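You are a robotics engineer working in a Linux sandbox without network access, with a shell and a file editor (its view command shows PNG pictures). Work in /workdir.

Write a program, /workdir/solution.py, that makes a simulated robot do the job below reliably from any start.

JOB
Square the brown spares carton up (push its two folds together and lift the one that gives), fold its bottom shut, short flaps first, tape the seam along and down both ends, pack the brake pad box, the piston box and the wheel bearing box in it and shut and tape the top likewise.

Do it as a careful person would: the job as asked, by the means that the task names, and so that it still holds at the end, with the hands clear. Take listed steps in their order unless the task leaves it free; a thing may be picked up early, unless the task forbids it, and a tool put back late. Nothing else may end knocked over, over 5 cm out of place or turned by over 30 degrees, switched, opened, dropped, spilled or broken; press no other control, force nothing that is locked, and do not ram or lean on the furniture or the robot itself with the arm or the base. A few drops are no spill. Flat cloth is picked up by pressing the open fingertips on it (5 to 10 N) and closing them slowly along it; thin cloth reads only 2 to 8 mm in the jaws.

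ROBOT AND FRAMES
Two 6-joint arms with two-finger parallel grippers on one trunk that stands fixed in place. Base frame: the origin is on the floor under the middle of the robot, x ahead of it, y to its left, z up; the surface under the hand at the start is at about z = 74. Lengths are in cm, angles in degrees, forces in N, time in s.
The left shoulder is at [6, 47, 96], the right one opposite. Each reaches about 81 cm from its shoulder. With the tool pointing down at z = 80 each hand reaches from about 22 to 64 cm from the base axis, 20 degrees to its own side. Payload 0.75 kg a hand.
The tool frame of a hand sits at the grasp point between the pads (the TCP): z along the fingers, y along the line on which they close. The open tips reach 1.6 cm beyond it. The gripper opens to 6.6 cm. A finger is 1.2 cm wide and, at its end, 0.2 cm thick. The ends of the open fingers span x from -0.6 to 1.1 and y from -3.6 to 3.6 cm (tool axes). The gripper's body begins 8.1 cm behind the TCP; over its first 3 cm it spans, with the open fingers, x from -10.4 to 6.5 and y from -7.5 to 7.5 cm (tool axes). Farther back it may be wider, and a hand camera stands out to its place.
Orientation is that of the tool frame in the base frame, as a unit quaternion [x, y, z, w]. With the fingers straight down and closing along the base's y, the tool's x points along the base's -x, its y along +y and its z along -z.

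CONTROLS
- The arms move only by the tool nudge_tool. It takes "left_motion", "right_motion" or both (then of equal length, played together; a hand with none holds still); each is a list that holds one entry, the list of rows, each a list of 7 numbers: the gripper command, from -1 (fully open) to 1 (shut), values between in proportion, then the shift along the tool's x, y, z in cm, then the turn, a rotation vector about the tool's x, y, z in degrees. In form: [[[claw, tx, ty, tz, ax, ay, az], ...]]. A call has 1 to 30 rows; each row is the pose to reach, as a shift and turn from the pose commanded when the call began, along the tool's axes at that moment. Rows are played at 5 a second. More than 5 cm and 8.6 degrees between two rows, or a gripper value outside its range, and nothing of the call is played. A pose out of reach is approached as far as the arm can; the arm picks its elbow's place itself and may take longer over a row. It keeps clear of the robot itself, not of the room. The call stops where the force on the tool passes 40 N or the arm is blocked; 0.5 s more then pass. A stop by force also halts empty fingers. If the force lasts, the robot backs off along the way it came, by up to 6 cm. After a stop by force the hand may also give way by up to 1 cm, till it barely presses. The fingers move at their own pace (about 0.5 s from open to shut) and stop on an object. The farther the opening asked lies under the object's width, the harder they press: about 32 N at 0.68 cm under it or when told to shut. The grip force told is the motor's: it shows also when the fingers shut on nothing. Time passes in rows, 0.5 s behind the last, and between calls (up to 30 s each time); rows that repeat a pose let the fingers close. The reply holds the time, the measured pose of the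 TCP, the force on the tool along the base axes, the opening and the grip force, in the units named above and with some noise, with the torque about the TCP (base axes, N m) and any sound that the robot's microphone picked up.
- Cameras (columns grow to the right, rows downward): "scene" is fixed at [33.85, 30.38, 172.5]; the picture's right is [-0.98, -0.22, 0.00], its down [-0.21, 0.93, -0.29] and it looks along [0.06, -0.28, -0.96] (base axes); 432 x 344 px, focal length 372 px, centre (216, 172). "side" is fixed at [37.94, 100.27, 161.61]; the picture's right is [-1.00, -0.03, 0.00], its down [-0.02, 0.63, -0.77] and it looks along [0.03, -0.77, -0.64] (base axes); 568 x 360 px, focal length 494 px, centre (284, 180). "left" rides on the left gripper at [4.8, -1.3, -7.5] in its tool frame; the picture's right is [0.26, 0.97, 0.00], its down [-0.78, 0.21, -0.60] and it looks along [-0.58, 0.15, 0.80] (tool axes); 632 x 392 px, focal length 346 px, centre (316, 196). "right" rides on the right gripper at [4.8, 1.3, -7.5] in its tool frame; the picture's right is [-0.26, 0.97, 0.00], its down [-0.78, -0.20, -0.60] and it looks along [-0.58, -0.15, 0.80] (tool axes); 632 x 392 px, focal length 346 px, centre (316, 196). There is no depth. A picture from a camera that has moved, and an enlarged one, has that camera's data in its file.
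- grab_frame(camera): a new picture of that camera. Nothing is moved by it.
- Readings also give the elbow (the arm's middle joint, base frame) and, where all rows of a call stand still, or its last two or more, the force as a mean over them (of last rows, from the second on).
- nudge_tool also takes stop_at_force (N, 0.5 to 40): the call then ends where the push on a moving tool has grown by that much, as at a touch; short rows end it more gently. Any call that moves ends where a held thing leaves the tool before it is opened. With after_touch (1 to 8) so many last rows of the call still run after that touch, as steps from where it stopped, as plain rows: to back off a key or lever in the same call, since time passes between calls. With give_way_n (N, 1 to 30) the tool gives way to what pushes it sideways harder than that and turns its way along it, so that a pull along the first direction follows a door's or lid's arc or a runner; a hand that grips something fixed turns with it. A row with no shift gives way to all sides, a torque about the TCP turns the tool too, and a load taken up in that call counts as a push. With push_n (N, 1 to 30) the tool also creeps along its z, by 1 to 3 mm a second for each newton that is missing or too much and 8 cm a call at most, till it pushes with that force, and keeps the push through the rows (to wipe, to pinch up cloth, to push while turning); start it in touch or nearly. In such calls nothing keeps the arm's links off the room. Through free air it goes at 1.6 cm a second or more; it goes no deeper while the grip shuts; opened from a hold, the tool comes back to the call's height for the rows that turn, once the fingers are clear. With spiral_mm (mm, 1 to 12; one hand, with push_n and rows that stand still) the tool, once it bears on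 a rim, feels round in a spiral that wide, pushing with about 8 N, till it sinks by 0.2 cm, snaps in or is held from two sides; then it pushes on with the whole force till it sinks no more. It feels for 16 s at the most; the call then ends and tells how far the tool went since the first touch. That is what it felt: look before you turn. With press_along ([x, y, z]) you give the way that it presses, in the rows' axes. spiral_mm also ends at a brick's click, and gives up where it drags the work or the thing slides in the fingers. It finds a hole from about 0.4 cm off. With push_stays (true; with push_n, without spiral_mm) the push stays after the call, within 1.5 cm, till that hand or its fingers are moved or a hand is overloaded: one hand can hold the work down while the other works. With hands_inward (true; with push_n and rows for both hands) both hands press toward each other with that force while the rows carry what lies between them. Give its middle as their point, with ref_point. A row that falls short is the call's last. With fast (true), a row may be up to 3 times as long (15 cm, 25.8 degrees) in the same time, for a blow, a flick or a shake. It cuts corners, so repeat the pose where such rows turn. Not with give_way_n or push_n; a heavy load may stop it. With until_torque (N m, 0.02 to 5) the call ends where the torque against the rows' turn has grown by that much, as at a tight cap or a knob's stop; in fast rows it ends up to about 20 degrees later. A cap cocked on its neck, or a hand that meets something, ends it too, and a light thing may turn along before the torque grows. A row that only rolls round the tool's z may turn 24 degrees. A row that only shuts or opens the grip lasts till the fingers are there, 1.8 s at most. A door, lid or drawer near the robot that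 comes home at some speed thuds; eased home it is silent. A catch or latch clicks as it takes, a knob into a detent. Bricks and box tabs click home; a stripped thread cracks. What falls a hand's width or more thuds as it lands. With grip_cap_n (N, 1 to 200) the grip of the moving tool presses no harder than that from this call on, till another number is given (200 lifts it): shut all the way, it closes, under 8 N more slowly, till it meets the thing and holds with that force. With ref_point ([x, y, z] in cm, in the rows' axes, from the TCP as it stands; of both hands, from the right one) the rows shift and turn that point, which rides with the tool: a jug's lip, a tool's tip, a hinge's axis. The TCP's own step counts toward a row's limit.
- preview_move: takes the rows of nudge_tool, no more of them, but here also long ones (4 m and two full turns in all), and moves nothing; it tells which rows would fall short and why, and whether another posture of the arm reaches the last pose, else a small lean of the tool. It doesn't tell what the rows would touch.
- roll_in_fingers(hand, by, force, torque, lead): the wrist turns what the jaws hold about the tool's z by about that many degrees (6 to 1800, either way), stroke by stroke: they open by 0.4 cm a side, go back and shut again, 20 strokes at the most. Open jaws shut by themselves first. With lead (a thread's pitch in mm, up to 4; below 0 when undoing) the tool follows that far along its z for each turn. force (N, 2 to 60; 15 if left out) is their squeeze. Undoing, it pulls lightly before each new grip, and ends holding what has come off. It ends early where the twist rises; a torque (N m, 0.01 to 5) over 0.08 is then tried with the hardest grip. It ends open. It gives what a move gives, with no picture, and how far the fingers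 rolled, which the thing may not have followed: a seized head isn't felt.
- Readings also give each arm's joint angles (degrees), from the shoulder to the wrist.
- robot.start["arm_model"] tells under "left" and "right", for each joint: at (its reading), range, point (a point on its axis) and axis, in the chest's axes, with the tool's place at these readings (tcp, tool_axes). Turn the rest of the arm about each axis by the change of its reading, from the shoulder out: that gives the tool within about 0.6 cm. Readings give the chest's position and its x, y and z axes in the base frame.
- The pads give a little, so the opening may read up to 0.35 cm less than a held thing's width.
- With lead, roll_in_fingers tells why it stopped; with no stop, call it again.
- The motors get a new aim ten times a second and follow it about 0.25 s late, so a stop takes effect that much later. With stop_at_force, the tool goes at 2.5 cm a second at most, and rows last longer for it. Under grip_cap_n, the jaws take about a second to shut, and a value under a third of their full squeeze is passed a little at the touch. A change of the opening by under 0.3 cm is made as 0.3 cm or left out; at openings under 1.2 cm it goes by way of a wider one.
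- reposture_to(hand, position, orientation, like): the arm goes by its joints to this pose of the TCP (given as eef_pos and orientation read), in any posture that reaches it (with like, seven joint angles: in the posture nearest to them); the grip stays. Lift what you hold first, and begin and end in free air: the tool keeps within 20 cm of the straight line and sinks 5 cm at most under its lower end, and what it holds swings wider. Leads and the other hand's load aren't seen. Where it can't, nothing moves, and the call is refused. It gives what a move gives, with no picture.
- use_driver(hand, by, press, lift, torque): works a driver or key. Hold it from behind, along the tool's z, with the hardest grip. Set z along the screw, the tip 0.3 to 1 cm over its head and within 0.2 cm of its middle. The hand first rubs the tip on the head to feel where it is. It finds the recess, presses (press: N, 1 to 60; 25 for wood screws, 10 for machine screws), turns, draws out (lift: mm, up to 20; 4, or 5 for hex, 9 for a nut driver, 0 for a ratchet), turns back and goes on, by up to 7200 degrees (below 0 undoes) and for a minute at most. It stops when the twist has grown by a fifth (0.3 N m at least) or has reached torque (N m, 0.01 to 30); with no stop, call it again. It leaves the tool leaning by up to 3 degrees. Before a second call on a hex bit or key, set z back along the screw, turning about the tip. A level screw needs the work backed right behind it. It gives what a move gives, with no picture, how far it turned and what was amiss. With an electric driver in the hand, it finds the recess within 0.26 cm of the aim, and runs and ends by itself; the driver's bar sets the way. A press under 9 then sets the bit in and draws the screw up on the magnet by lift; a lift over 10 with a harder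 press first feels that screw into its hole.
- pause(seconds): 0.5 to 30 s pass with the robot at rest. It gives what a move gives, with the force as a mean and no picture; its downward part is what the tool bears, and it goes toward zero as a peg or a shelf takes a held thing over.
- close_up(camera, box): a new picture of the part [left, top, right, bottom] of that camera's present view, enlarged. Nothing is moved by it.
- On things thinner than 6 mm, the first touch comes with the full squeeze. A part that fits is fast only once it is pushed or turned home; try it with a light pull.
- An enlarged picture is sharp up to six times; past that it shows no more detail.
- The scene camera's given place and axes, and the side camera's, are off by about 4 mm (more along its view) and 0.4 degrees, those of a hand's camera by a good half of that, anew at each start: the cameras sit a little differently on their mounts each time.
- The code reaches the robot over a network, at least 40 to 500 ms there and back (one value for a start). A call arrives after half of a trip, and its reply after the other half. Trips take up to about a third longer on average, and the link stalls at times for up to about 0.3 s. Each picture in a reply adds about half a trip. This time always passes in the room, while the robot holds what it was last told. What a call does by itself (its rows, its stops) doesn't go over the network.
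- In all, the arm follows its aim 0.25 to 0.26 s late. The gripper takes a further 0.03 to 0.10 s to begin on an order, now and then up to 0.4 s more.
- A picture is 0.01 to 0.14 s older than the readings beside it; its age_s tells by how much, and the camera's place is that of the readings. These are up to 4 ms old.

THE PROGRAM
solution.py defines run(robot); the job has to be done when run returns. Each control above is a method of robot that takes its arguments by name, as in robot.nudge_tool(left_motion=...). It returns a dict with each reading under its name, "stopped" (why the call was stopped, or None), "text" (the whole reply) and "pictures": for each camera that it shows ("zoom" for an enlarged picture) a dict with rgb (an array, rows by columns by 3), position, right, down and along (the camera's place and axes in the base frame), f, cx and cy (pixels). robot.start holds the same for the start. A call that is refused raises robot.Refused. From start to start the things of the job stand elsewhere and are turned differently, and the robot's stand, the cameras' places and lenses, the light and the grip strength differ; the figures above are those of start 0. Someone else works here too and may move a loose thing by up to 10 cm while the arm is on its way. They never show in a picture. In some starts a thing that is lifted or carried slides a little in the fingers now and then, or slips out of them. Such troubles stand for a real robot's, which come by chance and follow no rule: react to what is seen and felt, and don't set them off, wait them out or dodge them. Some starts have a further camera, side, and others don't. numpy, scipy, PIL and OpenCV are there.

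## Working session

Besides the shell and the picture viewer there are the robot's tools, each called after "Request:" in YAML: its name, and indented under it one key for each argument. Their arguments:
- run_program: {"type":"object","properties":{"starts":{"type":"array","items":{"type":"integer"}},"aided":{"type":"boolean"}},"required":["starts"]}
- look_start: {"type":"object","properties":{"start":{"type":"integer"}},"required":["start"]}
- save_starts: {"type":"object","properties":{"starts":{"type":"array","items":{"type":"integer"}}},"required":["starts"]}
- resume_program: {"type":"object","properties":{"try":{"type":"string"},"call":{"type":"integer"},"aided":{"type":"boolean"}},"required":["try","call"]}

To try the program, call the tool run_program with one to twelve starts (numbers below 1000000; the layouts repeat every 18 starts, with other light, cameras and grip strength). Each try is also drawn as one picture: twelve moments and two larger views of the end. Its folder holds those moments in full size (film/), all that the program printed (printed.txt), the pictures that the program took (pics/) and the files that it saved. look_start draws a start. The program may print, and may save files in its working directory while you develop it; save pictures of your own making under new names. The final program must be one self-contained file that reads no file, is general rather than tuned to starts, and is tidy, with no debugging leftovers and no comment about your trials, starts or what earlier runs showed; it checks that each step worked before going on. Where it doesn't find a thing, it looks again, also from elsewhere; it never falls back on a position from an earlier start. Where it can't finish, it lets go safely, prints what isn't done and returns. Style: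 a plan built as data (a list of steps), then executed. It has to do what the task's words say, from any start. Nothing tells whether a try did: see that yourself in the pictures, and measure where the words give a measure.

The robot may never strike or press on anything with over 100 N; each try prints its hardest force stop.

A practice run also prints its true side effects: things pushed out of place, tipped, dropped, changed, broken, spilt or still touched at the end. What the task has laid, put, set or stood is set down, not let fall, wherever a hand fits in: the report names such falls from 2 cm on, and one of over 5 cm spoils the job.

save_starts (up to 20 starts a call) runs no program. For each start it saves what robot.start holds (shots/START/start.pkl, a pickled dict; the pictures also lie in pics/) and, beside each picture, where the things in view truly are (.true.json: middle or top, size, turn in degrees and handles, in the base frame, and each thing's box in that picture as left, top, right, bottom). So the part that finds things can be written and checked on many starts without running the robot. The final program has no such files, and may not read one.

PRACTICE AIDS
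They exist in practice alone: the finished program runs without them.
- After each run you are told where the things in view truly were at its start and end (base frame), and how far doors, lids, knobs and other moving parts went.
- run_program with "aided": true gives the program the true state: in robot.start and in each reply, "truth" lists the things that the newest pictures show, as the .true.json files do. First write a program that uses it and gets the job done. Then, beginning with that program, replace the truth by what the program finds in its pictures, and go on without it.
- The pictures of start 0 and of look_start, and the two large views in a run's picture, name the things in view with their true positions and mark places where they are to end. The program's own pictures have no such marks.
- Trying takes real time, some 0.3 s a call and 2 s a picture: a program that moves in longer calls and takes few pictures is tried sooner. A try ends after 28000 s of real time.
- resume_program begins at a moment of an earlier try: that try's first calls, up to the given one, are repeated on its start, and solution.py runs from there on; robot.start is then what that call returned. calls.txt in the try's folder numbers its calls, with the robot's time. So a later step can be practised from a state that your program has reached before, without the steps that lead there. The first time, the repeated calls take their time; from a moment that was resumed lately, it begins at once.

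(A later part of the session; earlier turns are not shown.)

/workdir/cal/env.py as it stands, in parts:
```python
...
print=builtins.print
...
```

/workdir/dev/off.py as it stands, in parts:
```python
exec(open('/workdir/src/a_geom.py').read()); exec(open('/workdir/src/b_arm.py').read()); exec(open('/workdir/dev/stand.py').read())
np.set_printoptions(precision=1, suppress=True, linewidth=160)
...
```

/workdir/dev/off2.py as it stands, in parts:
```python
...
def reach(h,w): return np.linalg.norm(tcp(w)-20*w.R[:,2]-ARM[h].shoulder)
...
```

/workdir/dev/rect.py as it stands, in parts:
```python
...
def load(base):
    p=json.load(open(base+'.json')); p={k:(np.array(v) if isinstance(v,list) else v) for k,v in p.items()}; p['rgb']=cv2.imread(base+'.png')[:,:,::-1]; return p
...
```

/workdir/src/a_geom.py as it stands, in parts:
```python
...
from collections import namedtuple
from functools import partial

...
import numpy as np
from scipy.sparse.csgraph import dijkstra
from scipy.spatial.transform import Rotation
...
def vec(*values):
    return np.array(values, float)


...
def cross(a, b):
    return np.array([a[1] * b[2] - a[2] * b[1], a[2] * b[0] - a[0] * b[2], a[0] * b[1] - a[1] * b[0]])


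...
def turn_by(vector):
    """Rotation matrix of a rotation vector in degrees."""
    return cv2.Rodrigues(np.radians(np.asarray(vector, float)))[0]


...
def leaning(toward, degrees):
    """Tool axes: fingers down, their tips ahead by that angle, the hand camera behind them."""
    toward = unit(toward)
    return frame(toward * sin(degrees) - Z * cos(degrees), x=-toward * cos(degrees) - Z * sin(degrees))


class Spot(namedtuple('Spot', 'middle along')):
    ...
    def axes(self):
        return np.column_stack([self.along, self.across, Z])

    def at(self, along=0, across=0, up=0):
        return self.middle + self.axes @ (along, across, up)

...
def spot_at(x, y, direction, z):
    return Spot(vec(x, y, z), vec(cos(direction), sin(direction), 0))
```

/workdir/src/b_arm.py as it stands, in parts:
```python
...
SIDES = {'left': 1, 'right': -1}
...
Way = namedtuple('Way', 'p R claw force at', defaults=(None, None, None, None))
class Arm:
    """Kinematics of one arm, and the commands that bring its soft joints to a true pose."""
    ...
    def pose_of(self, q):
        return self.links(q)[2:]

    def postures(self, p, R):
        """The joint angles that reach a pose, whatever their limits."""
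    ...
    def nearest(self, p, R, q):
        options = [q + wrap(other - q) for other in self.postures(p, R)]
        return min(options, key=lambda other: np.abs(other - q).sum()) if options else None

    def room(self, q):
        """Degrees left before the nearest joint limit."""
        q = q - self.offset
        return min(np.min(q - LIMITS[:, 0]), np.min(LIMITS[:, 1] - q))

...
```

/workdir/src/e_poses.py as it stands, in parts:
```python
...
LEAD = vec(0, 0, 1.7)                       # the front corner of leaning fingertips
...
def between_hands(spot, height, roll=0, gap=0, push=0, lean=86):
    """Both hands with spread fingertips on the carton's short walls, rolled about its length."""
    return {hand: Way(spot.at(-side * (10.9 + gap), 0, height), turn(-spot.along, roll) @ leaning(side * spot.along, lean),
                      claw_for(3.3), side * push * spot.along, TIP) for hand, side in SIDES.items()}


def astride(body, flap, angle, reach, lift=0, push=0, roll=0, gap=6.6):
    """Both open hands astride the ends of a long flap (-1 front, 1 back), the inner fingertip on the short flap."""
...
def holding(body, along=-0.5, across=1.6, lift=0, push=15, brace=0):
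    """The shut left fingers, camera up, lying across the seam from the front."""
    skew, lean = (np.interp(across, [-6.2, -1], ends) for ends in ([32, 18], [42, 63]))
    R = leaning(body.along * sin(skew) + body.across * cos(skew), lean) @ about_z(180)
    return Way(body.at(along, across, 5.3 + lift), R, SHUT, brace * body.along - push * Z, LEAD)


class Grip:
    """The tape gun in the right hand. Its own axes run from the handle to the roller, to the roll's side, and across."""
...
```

View /workdir/tmp/a.png

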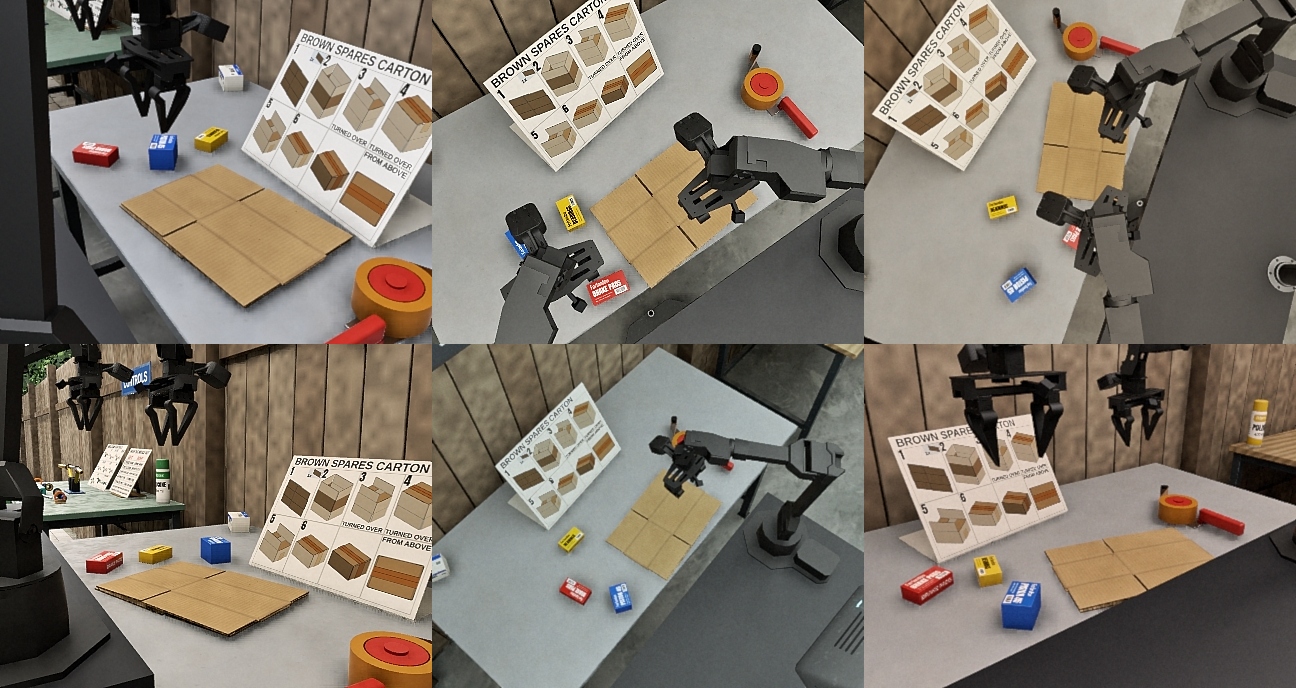

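View /workdir/cal/canon.png

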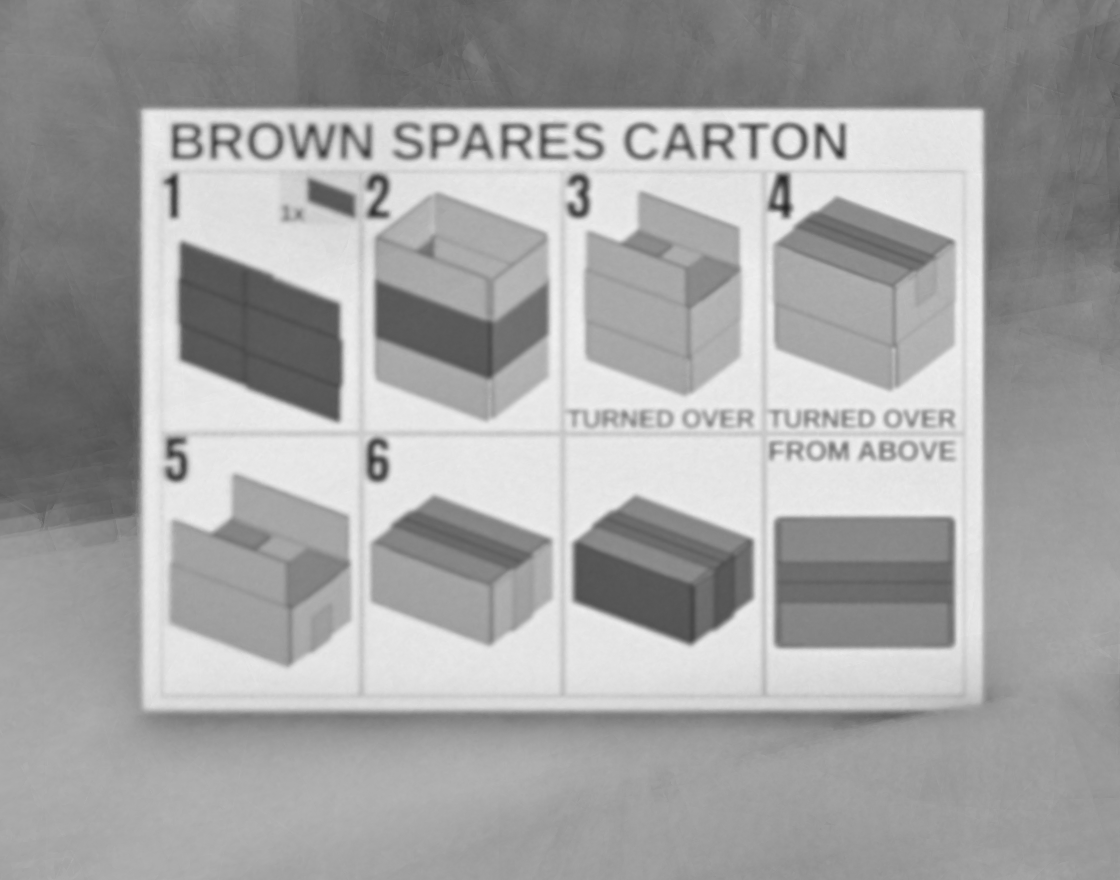

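```bash
cd /workdir && cat dev/e14.py cal/env.py | cut -c1-240; cat dev/e22.py dev/e23.py dev/e27.py dev/e29.py dev/e47.py dev/e48.py| cut -c1-260; python3 -c "
import pickle
s=pickle.load(open('shots/3/start.pkl','rb')); print({k:(v.shape if k=='rgb' else v) for k,v in s['pictures']['left'].items()}); print({k:(v.shape if k=='rgb' else v) for k,v in s['pictures']['right'].items()})
for k in range(18):
    s=pickle.load(open(f'shots/{k}/start.pkl','rb')); print(k,[(p['rgb'].shape[:2],round(p['f'])) for p in s['pictures'].values()],s['chest position'])
"
```

```text
def main(b):
    rng=np.random.default_rng(int(abs(b.pose('left')[0][0])*100))
    b.pic('scene'); b.pic('side')
    L=b.truth['leaflet']; lc=np.array(L['centre']); y=math.radians(L['yaw']); eW=np.array([math.cos(y),math.sin(y),0]); eN=np.cross(eW,Z)
    if eN[0]>0: eN=-eN
    data=[]; park={'left':[25,40,108],'right':[25,-40,108]}
    b.go(left=[(park['left'],DOWN)],right=[(park['right'],DOWN)])
    for h in ('left','right'):
        n=0
        while n<22:
            X=lc+eW*rng.uniform(-8,8)+eN*4+Z*rng.uniform(-8,2)
            cam=np.array([rng.uniform(22,42),rng.uniform(-15,35) if h=='left' else rng.uniform(-45,10),rng.uniform(90,118)])
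            p,R=look_pose(h,cam,X,-Z); Rc=R@CAM[h][1]
            R=rot(Rc[:,2],rng.choice([0,0,90,-90])+rng.uniform(-40,40))@rot(Rc[:,0],rng.uniform(-12,12))@R; p=cam-R@CAM[h][0]
            if p[2]<91 or (p-lc)@eN<20: continue
            s=[q for q,m in ik(h,p,R) if m>12 and q[2]>25]
            if not s: continue
            try: b.jump(h,p+[0,0,3],R)
            except (Stop,b.r.Refused): continue
            for k in range(2):
                d=rng.normal(size=3); d=d/np.linalg.norm(d)*3
                try: b.go(**{h:[(p+d,rot(rng.normal(size=3),6)@R)]},hold=2)
                except Stop: b.cmd[h]=b.pose(h); break
            pic=b.pic(h); n+=1
            data.append(dict(h=h,pic=pic,r={k:v for k,v in b.last.items() if k not in('pictures','text','truth')},cmd=b.cmd[h]))
        b.jump(h,park[h],DOWN,flip=False)
    pickle.dump((data,b.truth),open('cal.pkl','wb'))
import sys,os; os.chdir('/workdir/tmp')
import builtins
for f in ('src/a_geom.py','src/b_arm.py','dev/dev2.py'): exec(open('/workdir/'+f).read())
print=builtins.print
ARMS={h:Arm(h,vec(6,47*s,96)) for h,s in zip(HANDS,(1,-1))}
def readq(r,h):
    a=r[h+'_joint angles']; q=vec(*a[:2],*a[3:]); return ARMS[h].nearest(vec(*r[h+'_eef_pos']),Rotation.from_quat(r[h+'_orientation']).as_matrix(),q)
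FROM='028_start0'
LEAD=vec(0,0,1.7); TRAIL=vec(1,0,1.7)
def trial(b,aA,aC,F,tag,hA=0):
    b.zoom('scene',(44,-12,75),25); c,eL,eH=b.cframe(); A=c-10.5*eL; C=c+25.5*eL; B=c+10.5*eL
    RA=leaning(eL,aA); RC=leaning(-eL,aC); zA=sin(aA)-0.25+hA; zC=sin(aC)-0.1
    b.go(left=[Way(A-1.5*eL+(zA+0.2)*Z,RA,SHUT,at=LEAD)],right=[Way(C+1.5*eL+(zC+0.2)*Z,RC,SHUT,at=LEAD)],speed=2)
    def both(f,dz=0,**k): b.go(left=[Way(A+zA*Z,RA,force=-f/8*Z+f*eL,at=LEAD)],right=[Way(C+(zC+dz)*Z-(15-math.sqrt(225-dz*dz))*eL,RC,force=-f*eL,at=LEAD)],**k)
    both(0,speed=0.4); b.state('contact','lr')
    for k in range(1,4): both(F*k/3,hold=1)
    b.state('push','lr')
    both(F,0.8,speed=0.2,hold=1); b.zoom('scene',c,25); b.state('lift1','lr')
    both(F,1.8,speed=0.25,hold=1); b.zoom('side',c+7*eL,16,tag); b.state('lift2','lr')
    if b.truth['C left wall']['now']>4: raise Trouble('opened')
    both(F,0,speed=0.4); both(F/2,hold=1); both(0)
    b.go(left=[Way(A-2*eL+Z,RA,at=LEAD)],right=[Way(C+2*eL+Z,RC,at=LEAD)],speed=1)
def main(b):
    b.jump('left',vec(44,8,86),leaning(-Y,20),flip=False); b.jump('right',vec(42,-36,86),leaning(Y,15),flip=False)
    trial(b,22,15,10,'a0')
    trial(b,22,15,14,'a1')
    trial(b,22,15,17,'a2')
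FROM='036_start0'
LEAD=vec(0,0,1.7); TRAIL=vec(1,0,1.7)
def main(b):
    b.zoom('scene',(44,-12,80),25); c,eL,eH=b.cframe(); A=c-10.5*eL; B=c+10.5*eL
    def ways(th,f):
        aA=np.interp(th,[20,90],[22,40]); aC=np.interp(th,[20,90,140],[15,30,40])
        return Way(A+(sin(aA)-0.25)*Z-0.3*sin(th)*eL,leaning(eL,aA),force=-1.5*Z+f*eL,at=LEAD),Way(B+15*(cos(th)*eL+sin(th)*Z)+0.1*eL+np.interp(th,[10,60,90],[-0.35,-0.35,0])*Z,leaning(-eL,aC),force=-f*eL,at=LEAD)
    def arc(ths,fs,**k):
        w=[ways(t,f) for t,f in zip(ths,fs)]; b.go(left=[x[0] for x in w],right=[x[1] for x in w],**k)
    def look(tag): b.zoom('side',c+8*Z,18,tag); b.state(tag,'lr')
    arc([12,16,22,30,40],[10,10,9,8,6],speed=0.8); look('a040')
    arc([50,60,70,80,88],[5,4,3,2,1],speed=1.5); look('a090')
    c,eL,eH=b.cframe(); B=c+10.5*eL
    b.go(left=[Way(A-8*eL+4*Z,None,at=LEAD),Way(A-18*eL+22*Z-5*eH,None,at=LEAD)],right=[ways(88,1)[1]])
    def top(th,v=3,up=0): return Way(B+15*(cos(th)*eL+sin(th)*Z)+(0.6+up)*Z,leaning(-eL,np.interp(th,[90,150],[30,40])),force=-v*Z,at=LEAD)
    for m in (140,165):
        b.go(right=[top(t) for t in np.linspace(95,m,6)],speed=1.5,hold=3); look(f'b{m}a')
        b.go(right=[top(t) for t in np.linspace(m,90,6)],speed=1.5); b.state('','r')
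        b.go(right=[top(90,0,2)],speed=1,hold=5); look(f'b{m}b'); w=b.truth['C left wall']['now']
        if abs(w-90)>20: break
        B=b.cframe()[0]+10.5*eL
        b.go(right=[top(w,0,2),top(w)],speed=1)
FROM='044_start0'
LEAD=vec(0,0,1.7); TRAIL=vec(1,0,1.7)
def main(b):
    b.zoom('scene',(44,-12,80),25); c,eL,eH=b.cframe(); A=c-10.5*eL; B=c+10.5*eL
    def look(tag): b.zoom('side',c+8*Z,18,tag); b.state(tag,'lr')
    L=b.arms['left'].point(LEAD); r=(B-L)@eL; print(r); Bh=L+r*eL; Bh[2]=74.35
    def low(d,f=1.5):
        u=cos(d)*eL-sin(d)*Z; return Way(Bh-r*u+0.1*Z,leaning(eL,54),force=f*u,at=LEAD)
    top=Way(B+15.15*Z,leaning(-eL,30),force=-7*Z,at=LEAD)
    b.go(left=[low(0)],right=[top])
    for m in (20,40):
        b.go(left=[low(d) for d in np.linspace(m-15,m,4)],speed=1); look(f'a{m}')
    b.go(left=[low(d,1) for d in np.linspace(35,0,8)],speed=1.5); look('b')
    b.go(left=[Way(L-4*eL+1*Z,None,at=LEAD)]); b.go(right=[Way(B+18*Z,None,at=LEAD)],speed=1,hold=3); look('c')
    b.take(b.robot.pause(seconds=20)); look('d')
FROM='047_start0'
LEAD=vec(0,0,1.7); TRAIL=vec(1,0,1.7)
def main(b):
    b.zoom('scene',(44,-12,80),25); c,eL,eH=b.cframe(); w=b.truth['C left wall']['now']
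    b.go(left=[Way(b.arms['left'].point(LEAD)+10*Z,None,at=LEAD)],right=[Way(b.arms['right'].point(LEAD)+8*Z,None,at=LEAD)])
    H,C,t=gunframe(b)
    b.jump('right',H+vec(18,-2,16),leaning(X,25)); b.pic('right','g0')
    M=c+7.7*Z+7.5*cos(w)*eL; print('M',M,eL)
    S={'left':1,'right':-1}
    def ways(M,eL,roll,gap,f,claw=0.0):
        o={}
        for h,s in S.items():
            R=turn(-eL,roll)@leaning(s*eL,86)
            o[h]=Way(M-s*(10.9+gap)*eL,R,claw,force=s*f*eL,at=TIP)
        return o
    def go(ws,**k): b.go(left=[w['left'] for w in ws],right=[w['right'] for w in ws],**k)
    def look(tag): b.zoom('side',M+5*Z,26,tag); b.state(tag,'lr')
    w0=ways(M+5*Z,eL,0,3,0)
    for h in S: print(h,[fm(q,0) for q in b.arms[h].postures(w0[h].p,w0[h].R)]); b.jump(h,w0[h].p,w0[h].R,at=TIP)
    go([ways(M,eL,0,2,0)]); go([ways(M,eL,0,0,0)],speed=0.7); go([ways(M,eL,0,0,6)],hold=2); look('a0')
    M1=vec(40,-6,74+12.55); e1=-Y
    go([ways(M+9*Z-3*X,eL,20,0,6)],speed=2); look('a1')
    go([ways(M1+4*Z,e1,90,0,6)],speed=2,spin=5); look('a2')
    go([ways(M1,e1,90,0,6)],speed=1); look('a3')
    go([ways(M1,e1,90,0,0),ways(M1,e1,90,3,0)],speed=1,hold=2); look('a4'); b.zoom('scene',M1,25,'a5'); b.state()
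    print(b.truth['C'])
FROM='072_start0'
def main(b):
    for a in b.arms.values(): a.held=np.zeros((0,4))
    a=b.arms['right']; a.claw=OPEN; b.glide('right',a.aim); b.glide('right',a.aim+vec(0,-18,0,0,0,0),3)
    b.zoom('scene',(40,-15,85),35,'f0'); b.update(); print(b.truth['red tape gun'])
    M,eL,eW=sframe(b); b.carton(M,eL,91.8); M[2]=74+8.9; N=vec(40.5,1,M[2]); e2=-Y
    best=None
    for r0 in (90,-90):
        ws=[pways(M,eL,r0,3,0),pways(M,eL,r0,0,0),pways(M,eL,r0,0,6),pways(M+4.5*Z,eL,r0,0,6)]
        ws+=[pways(M+4.5*Z+k*(N-M),unit(eL+k*(e2-eL)),r0*(1-2*k),0,6) for k in np.arange(1,7)/6]
        ws+=[pways(N+0.2*Z,e2,-r0,0,6),pways(N+0.2*Z,e2,-r0,0,0),pways(N+0.2*Z,e2,-r0,3,0)]
        P={h:[w[h] for w in ws] for h in HANDS}
        try: q={h:b.posture_for(h,P[h],('carton',)) for h in HANDS}; print(r0,q); best=ws,P
        except Trouble as e: print(r0,e)
    ws,P=best; t=time.time()
    b.get_ready(P,('carton',)); print('planning',time.time()-t); b.settle(*HANDS); b.zoom('scene',M,25,'f1'); b.state('f1','lr')
    both(b,ws[1:3],speed=0.5,hold=3); both(b,ws[3:4],speed=1); b.zoom('scene',M,25,'f2'); b.state('f2','lr')
    both(b,ws[4:7],speed=1.5,spin=5); b.zoom('scene',M,25,'f3'); b.state('f3','lr')
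    both(b,ws[7:10],speed=1.5,spin=5); b.zoom('scene',N,25,'f4'); b.state('f4','lr')
    both(b,ws[10:11],speed=0.7,hold=2); b.zoom('scene',N,25,'f5'); b.state('f5','lr')
    both(b,ws[11:],speed=0.7); b.zoom('scene',N,25,'f6'); b.state('f6','lr')
FROM='073_start0'
def main(b):
    b.zoom('scene',(42,10,80),35); b.update(); 
    M,eL,eW=uframe(b); b.carton(M,eL,92); l=b.arms['left']; r=b.arms['right']
    b.travel('right',b.ik('right',vec(35,-30,100),leaning(X,20)))
    for k,(n,lean,pl,hd,W,L,z,off) in enumerate([('piston box',27,27,43,2.7,5.5,6.7,0.8),('brake pad box',26,32,-36,3.1,-5,5.8,2.2),('wheel bearing box',32,32,-36,3.1,-5,7.2,1.7)]):
        t=b.truth[n]; c=vec(*t['centre']); sz=t['size']; opts=[]
        for s in (1,-1):
            d=s*about_z(t['yaw'])[:,0]; g=c+off*d+(sz[2]/2+0.15)*Z; R=leaning(d,lean)
            ws=[Way(g+7*Z,R,OPEN),Way(g,R)]
            try: q=b.posture_for('left',ws,(n,)); opts.append((np.abs(q[3:]-vec(0,70,0)).sum(),ws,q))
            except Trouble as e: print(e)
        _,ws,q=min(opts,key=lambda o:o[0]); l.claw=OPEN; b.travel('left',q); b.settle('left')
        b.pic('left',f'g{k}0'); b.go(left=ws[1:],speed=1.5); b.go(left=[Way(None,claw=SHUT)],hold=5,grip_cap_n=15)
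        b.go(left=ws[:1] and [ws[0]._replace(claw=SHUT)],speed=1.5); b.pic('left',f'g{k}1'); p,R=l.pose; t=b.truth[n]
        print(n,b.width('left'),b.reply['left_grasp_force'],'rel',fm(R.T@(vec(*t['centre'])-p)),'tilt',t['tilt'],'F',b.reply['left_contact_force'],b.reply['left_moment'])
        del b.blocks[n]; l.held=vec(*[(*(ws[1].R.T@(c+u*about_z(t['yaw'])[:,0]-ws[1].p)),2.4) for u in (-2.5,0,2.5)])
        d=eW*cos(hd)-eL*sin(hd); P=M+W*eW-L*eL; R=leaning(d,pl); w=b.width('left')
        ws=[Way(P+24*Z,R),Way(P+z*Z,R)]; b.get_ready({'left':ws},('carton',)); b.settle('left'); b.pic('left',f'g{k}2')
        b.go(left=ws[1:],speed=1.2,hold=2); b.zoom('scene',M+10*Z,18,f'g{k}3'); b.state('down','l'); print('   ',b.truth[n])
        b.go(left=[Way(None,claw=claw_for(min(6.6,w+1.0)))],hold=4); l.held=np.zeros((0,4)); b.go(left=ws[:1],speed=1.5); b.pic('left',f'g{k}4'); b.state('up','l'); print('   ',b.truth[n])
        M,eL,eW=uframe(b)
{'position': array([ 28.41,  10.82, 111.34]), 'right': array([-0.2512,  0.9678,  0.0149]), 'down': array([0.7818, 0.1938, 0.5927]), 'along': array([ 0.5707,  0.1605, -0.8053]), 'f': 346.3, 'cx': 316.0, 'cy': 196.0, 'age_s': 0.048, 'rgb': (392, 632, 3)}
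{'position': array([ 25.54, -17.03, 115.2 ]), 'right': array([ 0.255 ,  0.9669, -0.0115]), 'down': array([ 0.7793, -0.1984,  0.5945]), 'along': array([ 0.5725, -0.1606, -0.8041]), 'f': 346.3, 'cx': 316.0, 'cy': 196.0, 'age_s': 0.051, 'rgb': (392, 632, 3)}
0 [((344, 432), 372), ((392, 632), 346), ((392, 632), 346), ((360, 568), 494)] [-0.0, -0.02, 95.99]
1 [((344, 432), 473), ((392, 632), 346), ((392, 632), 346), ((360, 568), 416)] [-0.01, -0.01, 96.0]
2 [((344, 432), 362), ((392, 632), 346), ((392, 632), 346), ((360, 568), 494)] [0.0, 0.0, 96.01]
3 [((344, 432), 404), ((392, 632), 346), ((392, 632), 346), ((360, 568), 494)] [-0.0, -0.0, 96.01]
4 [((344, 432), 458), ((392, 632), 346), ((392, 632), 346), ((360, 568), 494)] [0.01, 0.0, 96.01]
5 [((344, 432), 346), ((392, 632), 346), ((392, 632), 346), ((360, 568), 439)] [0.01, -0.0, 96.0]
6 [((344, 432), 309), ((392, 632), 346), ((392, 632), 346), ((360, 568), 442)] [0.01, 0.01, 95.99]
7 [((344, 432), 409), ((392, 632), 346), ((392, 632), 346), ((360, 568), 463)] [-0.01, 0.02, 96.0]
8 [((344, 432), 473), ((392, 632), 346), ((392, 632), 346), ((360, 568), 438)] [0.01, 0.01, 95.98]
9 [((344, 432), 436), ((392, 632), 346), ((392, 632), 346), ((360, 568), 494)] [-0.01, 0.0, 96.01]
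10 [((344, 432), 473), ((392, 632), 346), ((392, 632), 346), ((360, 568), 494)] [-0.0, 0.0, 96.01]
11 [((344, 432), 433), ((392, 632), 346), ((392, 632), 346), ((360, 568), 494)] [0.0, -0.0, 95.99]
12 [((344, 432), 369), ((392, 632), 346), ((392, 632), 346), ((360, 568), 422)] [0.02, -0.01, 96.02]
13 [((344, 432), 473), ((392, 632), 346), ((392, 632), 346), ((360, 568), 494)] [0.0, -0.01, 96.0]
14 [((344, 432), 420), ((392, 632), 346), ((392, 632), 346), ((360, 568), 475)] [-0.01, -0.01, 95.98]
15 [((344, 432), 417), ((392, 632), 346), ((392, 632), 346), ((360, 568), 494)] [-0.01, -0.01, 96.02]
16 [((344, 432), 448), ((392, 632), 346), ((392, 632), 346), ((360, 568), 383)] [0.01, -0.01, 96.0]
17 [((344, 432), 432), ((392, 632), 346), ((392, 632), 346), ((360, 568), 494)] [-0.0, -0.0, 96.01]
```

```bash
cd /workdir && cat > src/d_cal.py <<'E'

# --------------------------------------------------------------------------- pictures and calibration
DOUBT = np.tile(vec(*[2.0] * 6, *[0.25] * 3, *[0.2] * 3, *[0.15] * 3), 2)   # of joint offsets, camera mount and shoulder


class View:
    """A picture of a hand camera. Where it was taken from follows the arm's calibration."""

    def __init__(self, arm, picture):
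        p, R = arm.pose_of(arm.read)
        self.arm, self.read, self.rgb = arm, arm.read, picture['rgb']
        self.on_hand = (R.T @ (picture['position'] + arm.shift - p),
                        R.T @ np.column_stack([picture['right'], picture['down'], picture['along']]))
        self.focal, self.centre = picture['f'], vec(picture['cx'], picture['cy']) - 0.5
        self.locate()

    def locate(self):
        self.tool = p, R = self.arm.pose_of(self.read + self.arm.offset)
        self.place = p + R @ (self.on_hand[0] + self.arm.mount[3:])
        self.axes = R @ turn_by(self.arm.mount[:3]) @ self.on_hand[1]

    def pixels(self, points):
        seen = (points - self.place) @ self.axes
        return self.centre + self.focal * seen[..., :2] / np.maximum(seen[..., 2:], 1)

    def sights(self, pixels):
        """Unit directions of pixels, in the camera's axes."""
        rays = np.c_[(pixels - self.centre) / self.focal, np.ones(len(pixels))]
        return rays / np.linalg.norm(rays, axis=1, keepdims=True)

    @cached_property
    def features(self):
        grey = cv2.cvtColor(self.rgb, cv2.COLOR_RGB2GRAY)
        dark = cv2.morphologyEx((grey < 60).astype(np.uint8), cv2.MORPH_OPEN, np.ones((9, 9)))
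        sift = cv2.SIFT_create(1500, contrastThreshold=0.02, enable_precise_upscale=True)
        spots, marks = sift.detectAndCompute(grey, 1 - cv2.dilate(dark, np.ones((15, 15))))
        if marks is None:
            return np.zeros((0, 2)), np.zeros((0, 128), np.float32)
        return np.array([spot.pt for spot in spots]), np.sqrt(marks / marks.sum(1, keepdims=True))


def common_features(a, b):
    """Pairs of features that two views share on one flat thing."""
    (here, these), (there, those) = a.features, b.features
    if min(len(here), len(there)) < 20:
        return []
    gap = 2 - 2 * these @ those.T
    best, second = np.partition(gap, 1, axis=1)[:, :2].T
    mine = np.flatnonzero((best < 0.75 * second) & (gap.argmin(0)[gap.argmin(1)] == np.arange(len(here))))
    yours = gap.argmin(1)[mine]
    if len(mine) < 20:
        return []
    fits = cv2.findHomography(here[mine], there[yours], cv2.USAC_MAGSAC, 1.5)[1].ravel() > 0
    return list(zip(mine[fits], yours[fits])) if fits.sum() >= 18 else []


class Bundle:
    """Points that several views share, and the calibration under which all lines of sight meet in them."""

    def __init__(self, views):
        self.views = views
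        spots, _, twin = np.unique(np.vstack([np.c_[[k] * len(view.features[0]), view.features[0]] for k, view in enumerate(views)]),
                                   axis=0, return_index=True, return_inverse=True)
        first = np.cumsum([0] + [len(view.features[0]) for view in views])
        links = np.array([(first[i] + m, first[j] + n) for i in range(len(views)) for j in range(i)
                          for m, n in common_features(views[i], views[j])], int).reshape(-1, 2)
        graph = coo_matrix((np.ones(len(links)), twin.ravel()[links].T), (len(spots),) * 2)
        point = connected_components(graph, directed=False)[1]
        kept = np.bincount(point)[point] > 1
        self.point, self.view = np.unique(point[kept], return_inverse=True)[1], spots[kept, 0].astype(int)
        self.sight = np.vstack([view.sights(spots[kept][self.view == k, 1:]) for k, view in enumerate(views)])
        self.trust, self.distance = np.ones(kept.sum()), np.full(kept.sum(), 50.0)
        self.gather = coo_matrix((self.trust, (self.point, np.arange(kept.sum()))), (kept.sum() and self.point.max() + 1, kept.sum())).tocsr()

    def misses(self):
        """The angles, in degrees, by which the lines of sight miss their points."""
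        for view in self.views:
            view.locate()
        place = np.array([view.place for view in self.views])[self.view]
        ray = np.einsum('nij,nj->ni', np.array([view.axes for view in self.views])[self.view], self.sight)
        square = (np.eye(3) - ray[:, :, None] * ray[:, None]) * (self.trust / self.distance ** 2)[:, None, None]
        normal = (self.gather @ square.reshape(-1, 9)).reshape(-1, 3, 3) + 1e-12 * np.eye(3)
        self.points = np.linalg.solve(normal, (self.gather @ np.einsum('nij,nj->ni', square, place))[..., None])[..., 0]
        way = self.points[self.point] - place
        self.reach = np.linalg.norm(way, axis=1)
        return np.degrees(np.cross(ray, way) / self.reach[:, None])

    def adjust(self, arms):
        """Finds the arms' calibration. Returns the usual miss in degrees."""
        def misses(values):
            for arm, own in zip(arms, values.reshape(2, -1)):
                arm.offset, arm.mount, arm.shift = own[:6], own[6:12], own[12:]
            return self.misses()

        values = np.concatenate([np.r_[arm.offset, arm.mount, arm.shift] for arm in arms])
        for scale in (4, 3, 2, 1, 0.6, 0.4, 0.25, 0.15, 0.1, 0.1, 0.1, 0.1):
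            miss = np.linalg.norm(misses(values), axis=1)
            self.trust, self.distance = 1 / (1 + (miss / scale) ** 2), np.clip(self.reach, 20, 300)
            weight = np.sqrt(self.trust)[:, None] / (3 * scale)
            now = (misses(values) * weight).ravel()
            slope = np.array([((misses(values + step) * weight).ravel() - now) / 1e-3 for step in 1e-3 * np.eye(len(values))])
            values = values - np.linalg.solve(slope @ slope.T + np.diag(DOUBT ** -2), slope @ now + values / DOUBT ** 2)
        return np.median(np.linalg.norm(misses(values), axis=1))
E
python3 - <<'E'
p='/workdir/src/a_geom.py'; s=open(p).read()
s=s.replace("from functools import partial","from functools import cached_property, partial").replace("from scipy.sparse.csgraph import dijkstra","from scipy.sparse import coo_matrix\nfrom scipy.sparse.csgraph import connected_components, dijkstra")
open(p,'w').write(s)
E
cat > cal/t1.py <<'E'
import pickle,time,sys
for f in ('a_geom','b_arm','c_room','d_cal','e_poses'): exec(open(f'/workdir/src/{f}.py').read())
np.set_printoptions(precision=2, suppress=True, linewidth=170)
def fm(v, n=2): return '(' + ' '.join(f'{x:.{n}f}' for x in np.ravel(v)) + ')'
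def newarms(): return {h:Arm(h,vec(6,47*s,96)) for h,s in SIDES.items()}
def readq(a,r):
    h=a.name; g=r[h+'_joint angles']; return a.nearest(vec(*r[h+'_eef_pos'])+a.shift,Rotation.from_quat(r[h+'_orientation']).as_matrix(),vec(*g[:2],*g[3:]))
def workposes():
    A=newarms(); body=spot_at(40.5,-16,-101,74+10); pk=spot_at(40.5,2,-90,74+12); W=[]
    W+=list(between_hands(pk,0,90).items())+list(between_hands(pk,0,0).items())+list(astride(pk,1,90,3).items())+list(astride(pk,-1,90,3,roll=60).items())
    W+=[('left',holding(body)),('left',Way(vec(41,2,74),leaning(-Y,22),at=LEAD)),('right',Way(vec(41,-33,74),leaning(Y,15),at=LEAD)),('left',Way(vec(50,10,78),leaning(X,27),at=LEAD))]
    g=Grip(np.zeros(3),105); W+=[('right',g.way(body.at(-12,0,0),body.along,18)),('right',g.way(body.at(12,0,0),body.along,50))]
    return [(h,q,w.at) for h,w in W for q in A[h].postures(w.p-w.R@w.at,w.R) if A[h].room(q)>3]
WP=workposes()
def tips(A): return np.array([(lambda p,R:p+R@at)(*A[h].pose_of(q+A[h].offset)) for h,q,at in WP])
if __name__=='__main__':
    data,T=pickle.load(open('/workdir/runs/024_start0/cal.pkl','rb')); A=newarms(); V=[]
    for d in data:
        a=A[d['h']]; a.read=readq(a,d['r']); V.append(View(a,d['pic']))
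    def solve(V):
        for a in A.values(): a.offset,a.mount,a.shift=np.zeros(6),np.zeros(6),np.zeros(3)
        t=time.time(); B=Bundle(V); t1=time.time(); m=B.adjust(list(A.values())); print('obs',len(B.point),'pts',len(B.points),'miss %.3f'%m,'t %.1f %.1f'%(t1-t,time.time()-t1)); return B
    B=solve(V); ref=tips(A)
    for a in A.values(): print(fm(a.offset),fm(a.mount),fm(a.shift))
    print(np.median(B.points,axis=0),T['leaflet']['centre'])
    rng=np.random.default_rng(0)
    for k in range(4):
        solve([V[i] for i in np.r_[rng.choice(22,8,False),22+rng.choice(22,8,False)]]); e=tips(A)-ref; print('  mean',fm(e.mean(0)),'sd',fm(e.std(0)),'max',fm(np.abs(e-e.mean(0)).max(0)))
E
python3 cal/t1.py
```

```text
obs 21088 pts 2361 miss 0.075 t 6.7 1.6
(-0.88 -0.08 0.28 1.03 1.81 -0.35) (0.01 -0.03 -0.02 0.03 0.20 0.17) (0.00 0.11 0.05)
(-0.61 0.18 -0.12 3.27 0.10 -1.59) (0.27 0.09 0.02 0.25 -0.24 -0.40) (-0.00 -0.11 -0.05)
[ 68.6  -13.85  86.95] [71.5, -12.5, 87.3]
obs 6332 pts 1376 miss 0.051 t 0.8 0.6
  mean (-0.02 -0.01 0.01) sd (0.02 0.02 0.01) max (0.03 0.03 0.03)
obs 6295 pts 1325 miss 0.050 t 0.6 0.6
  mean (-0.01 0.01 -0.04) sd (0.01 0.01 0.02) max (0.03 0.01 0.06)
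obs 5737 pts 1290 miss 0.052 t 0.7 0.6
  mean (0.04 0.01 0.01) sd (0.02 0.06 0.01) max (0.06 0.08 0.02)
obs 5731 pts 1338 miss 0.052 t 0.5 0.5
  mean (0.00 0.03 -0.04) sd (0.01 0.02 0.04) max (0.02 0.04 0.06)
```

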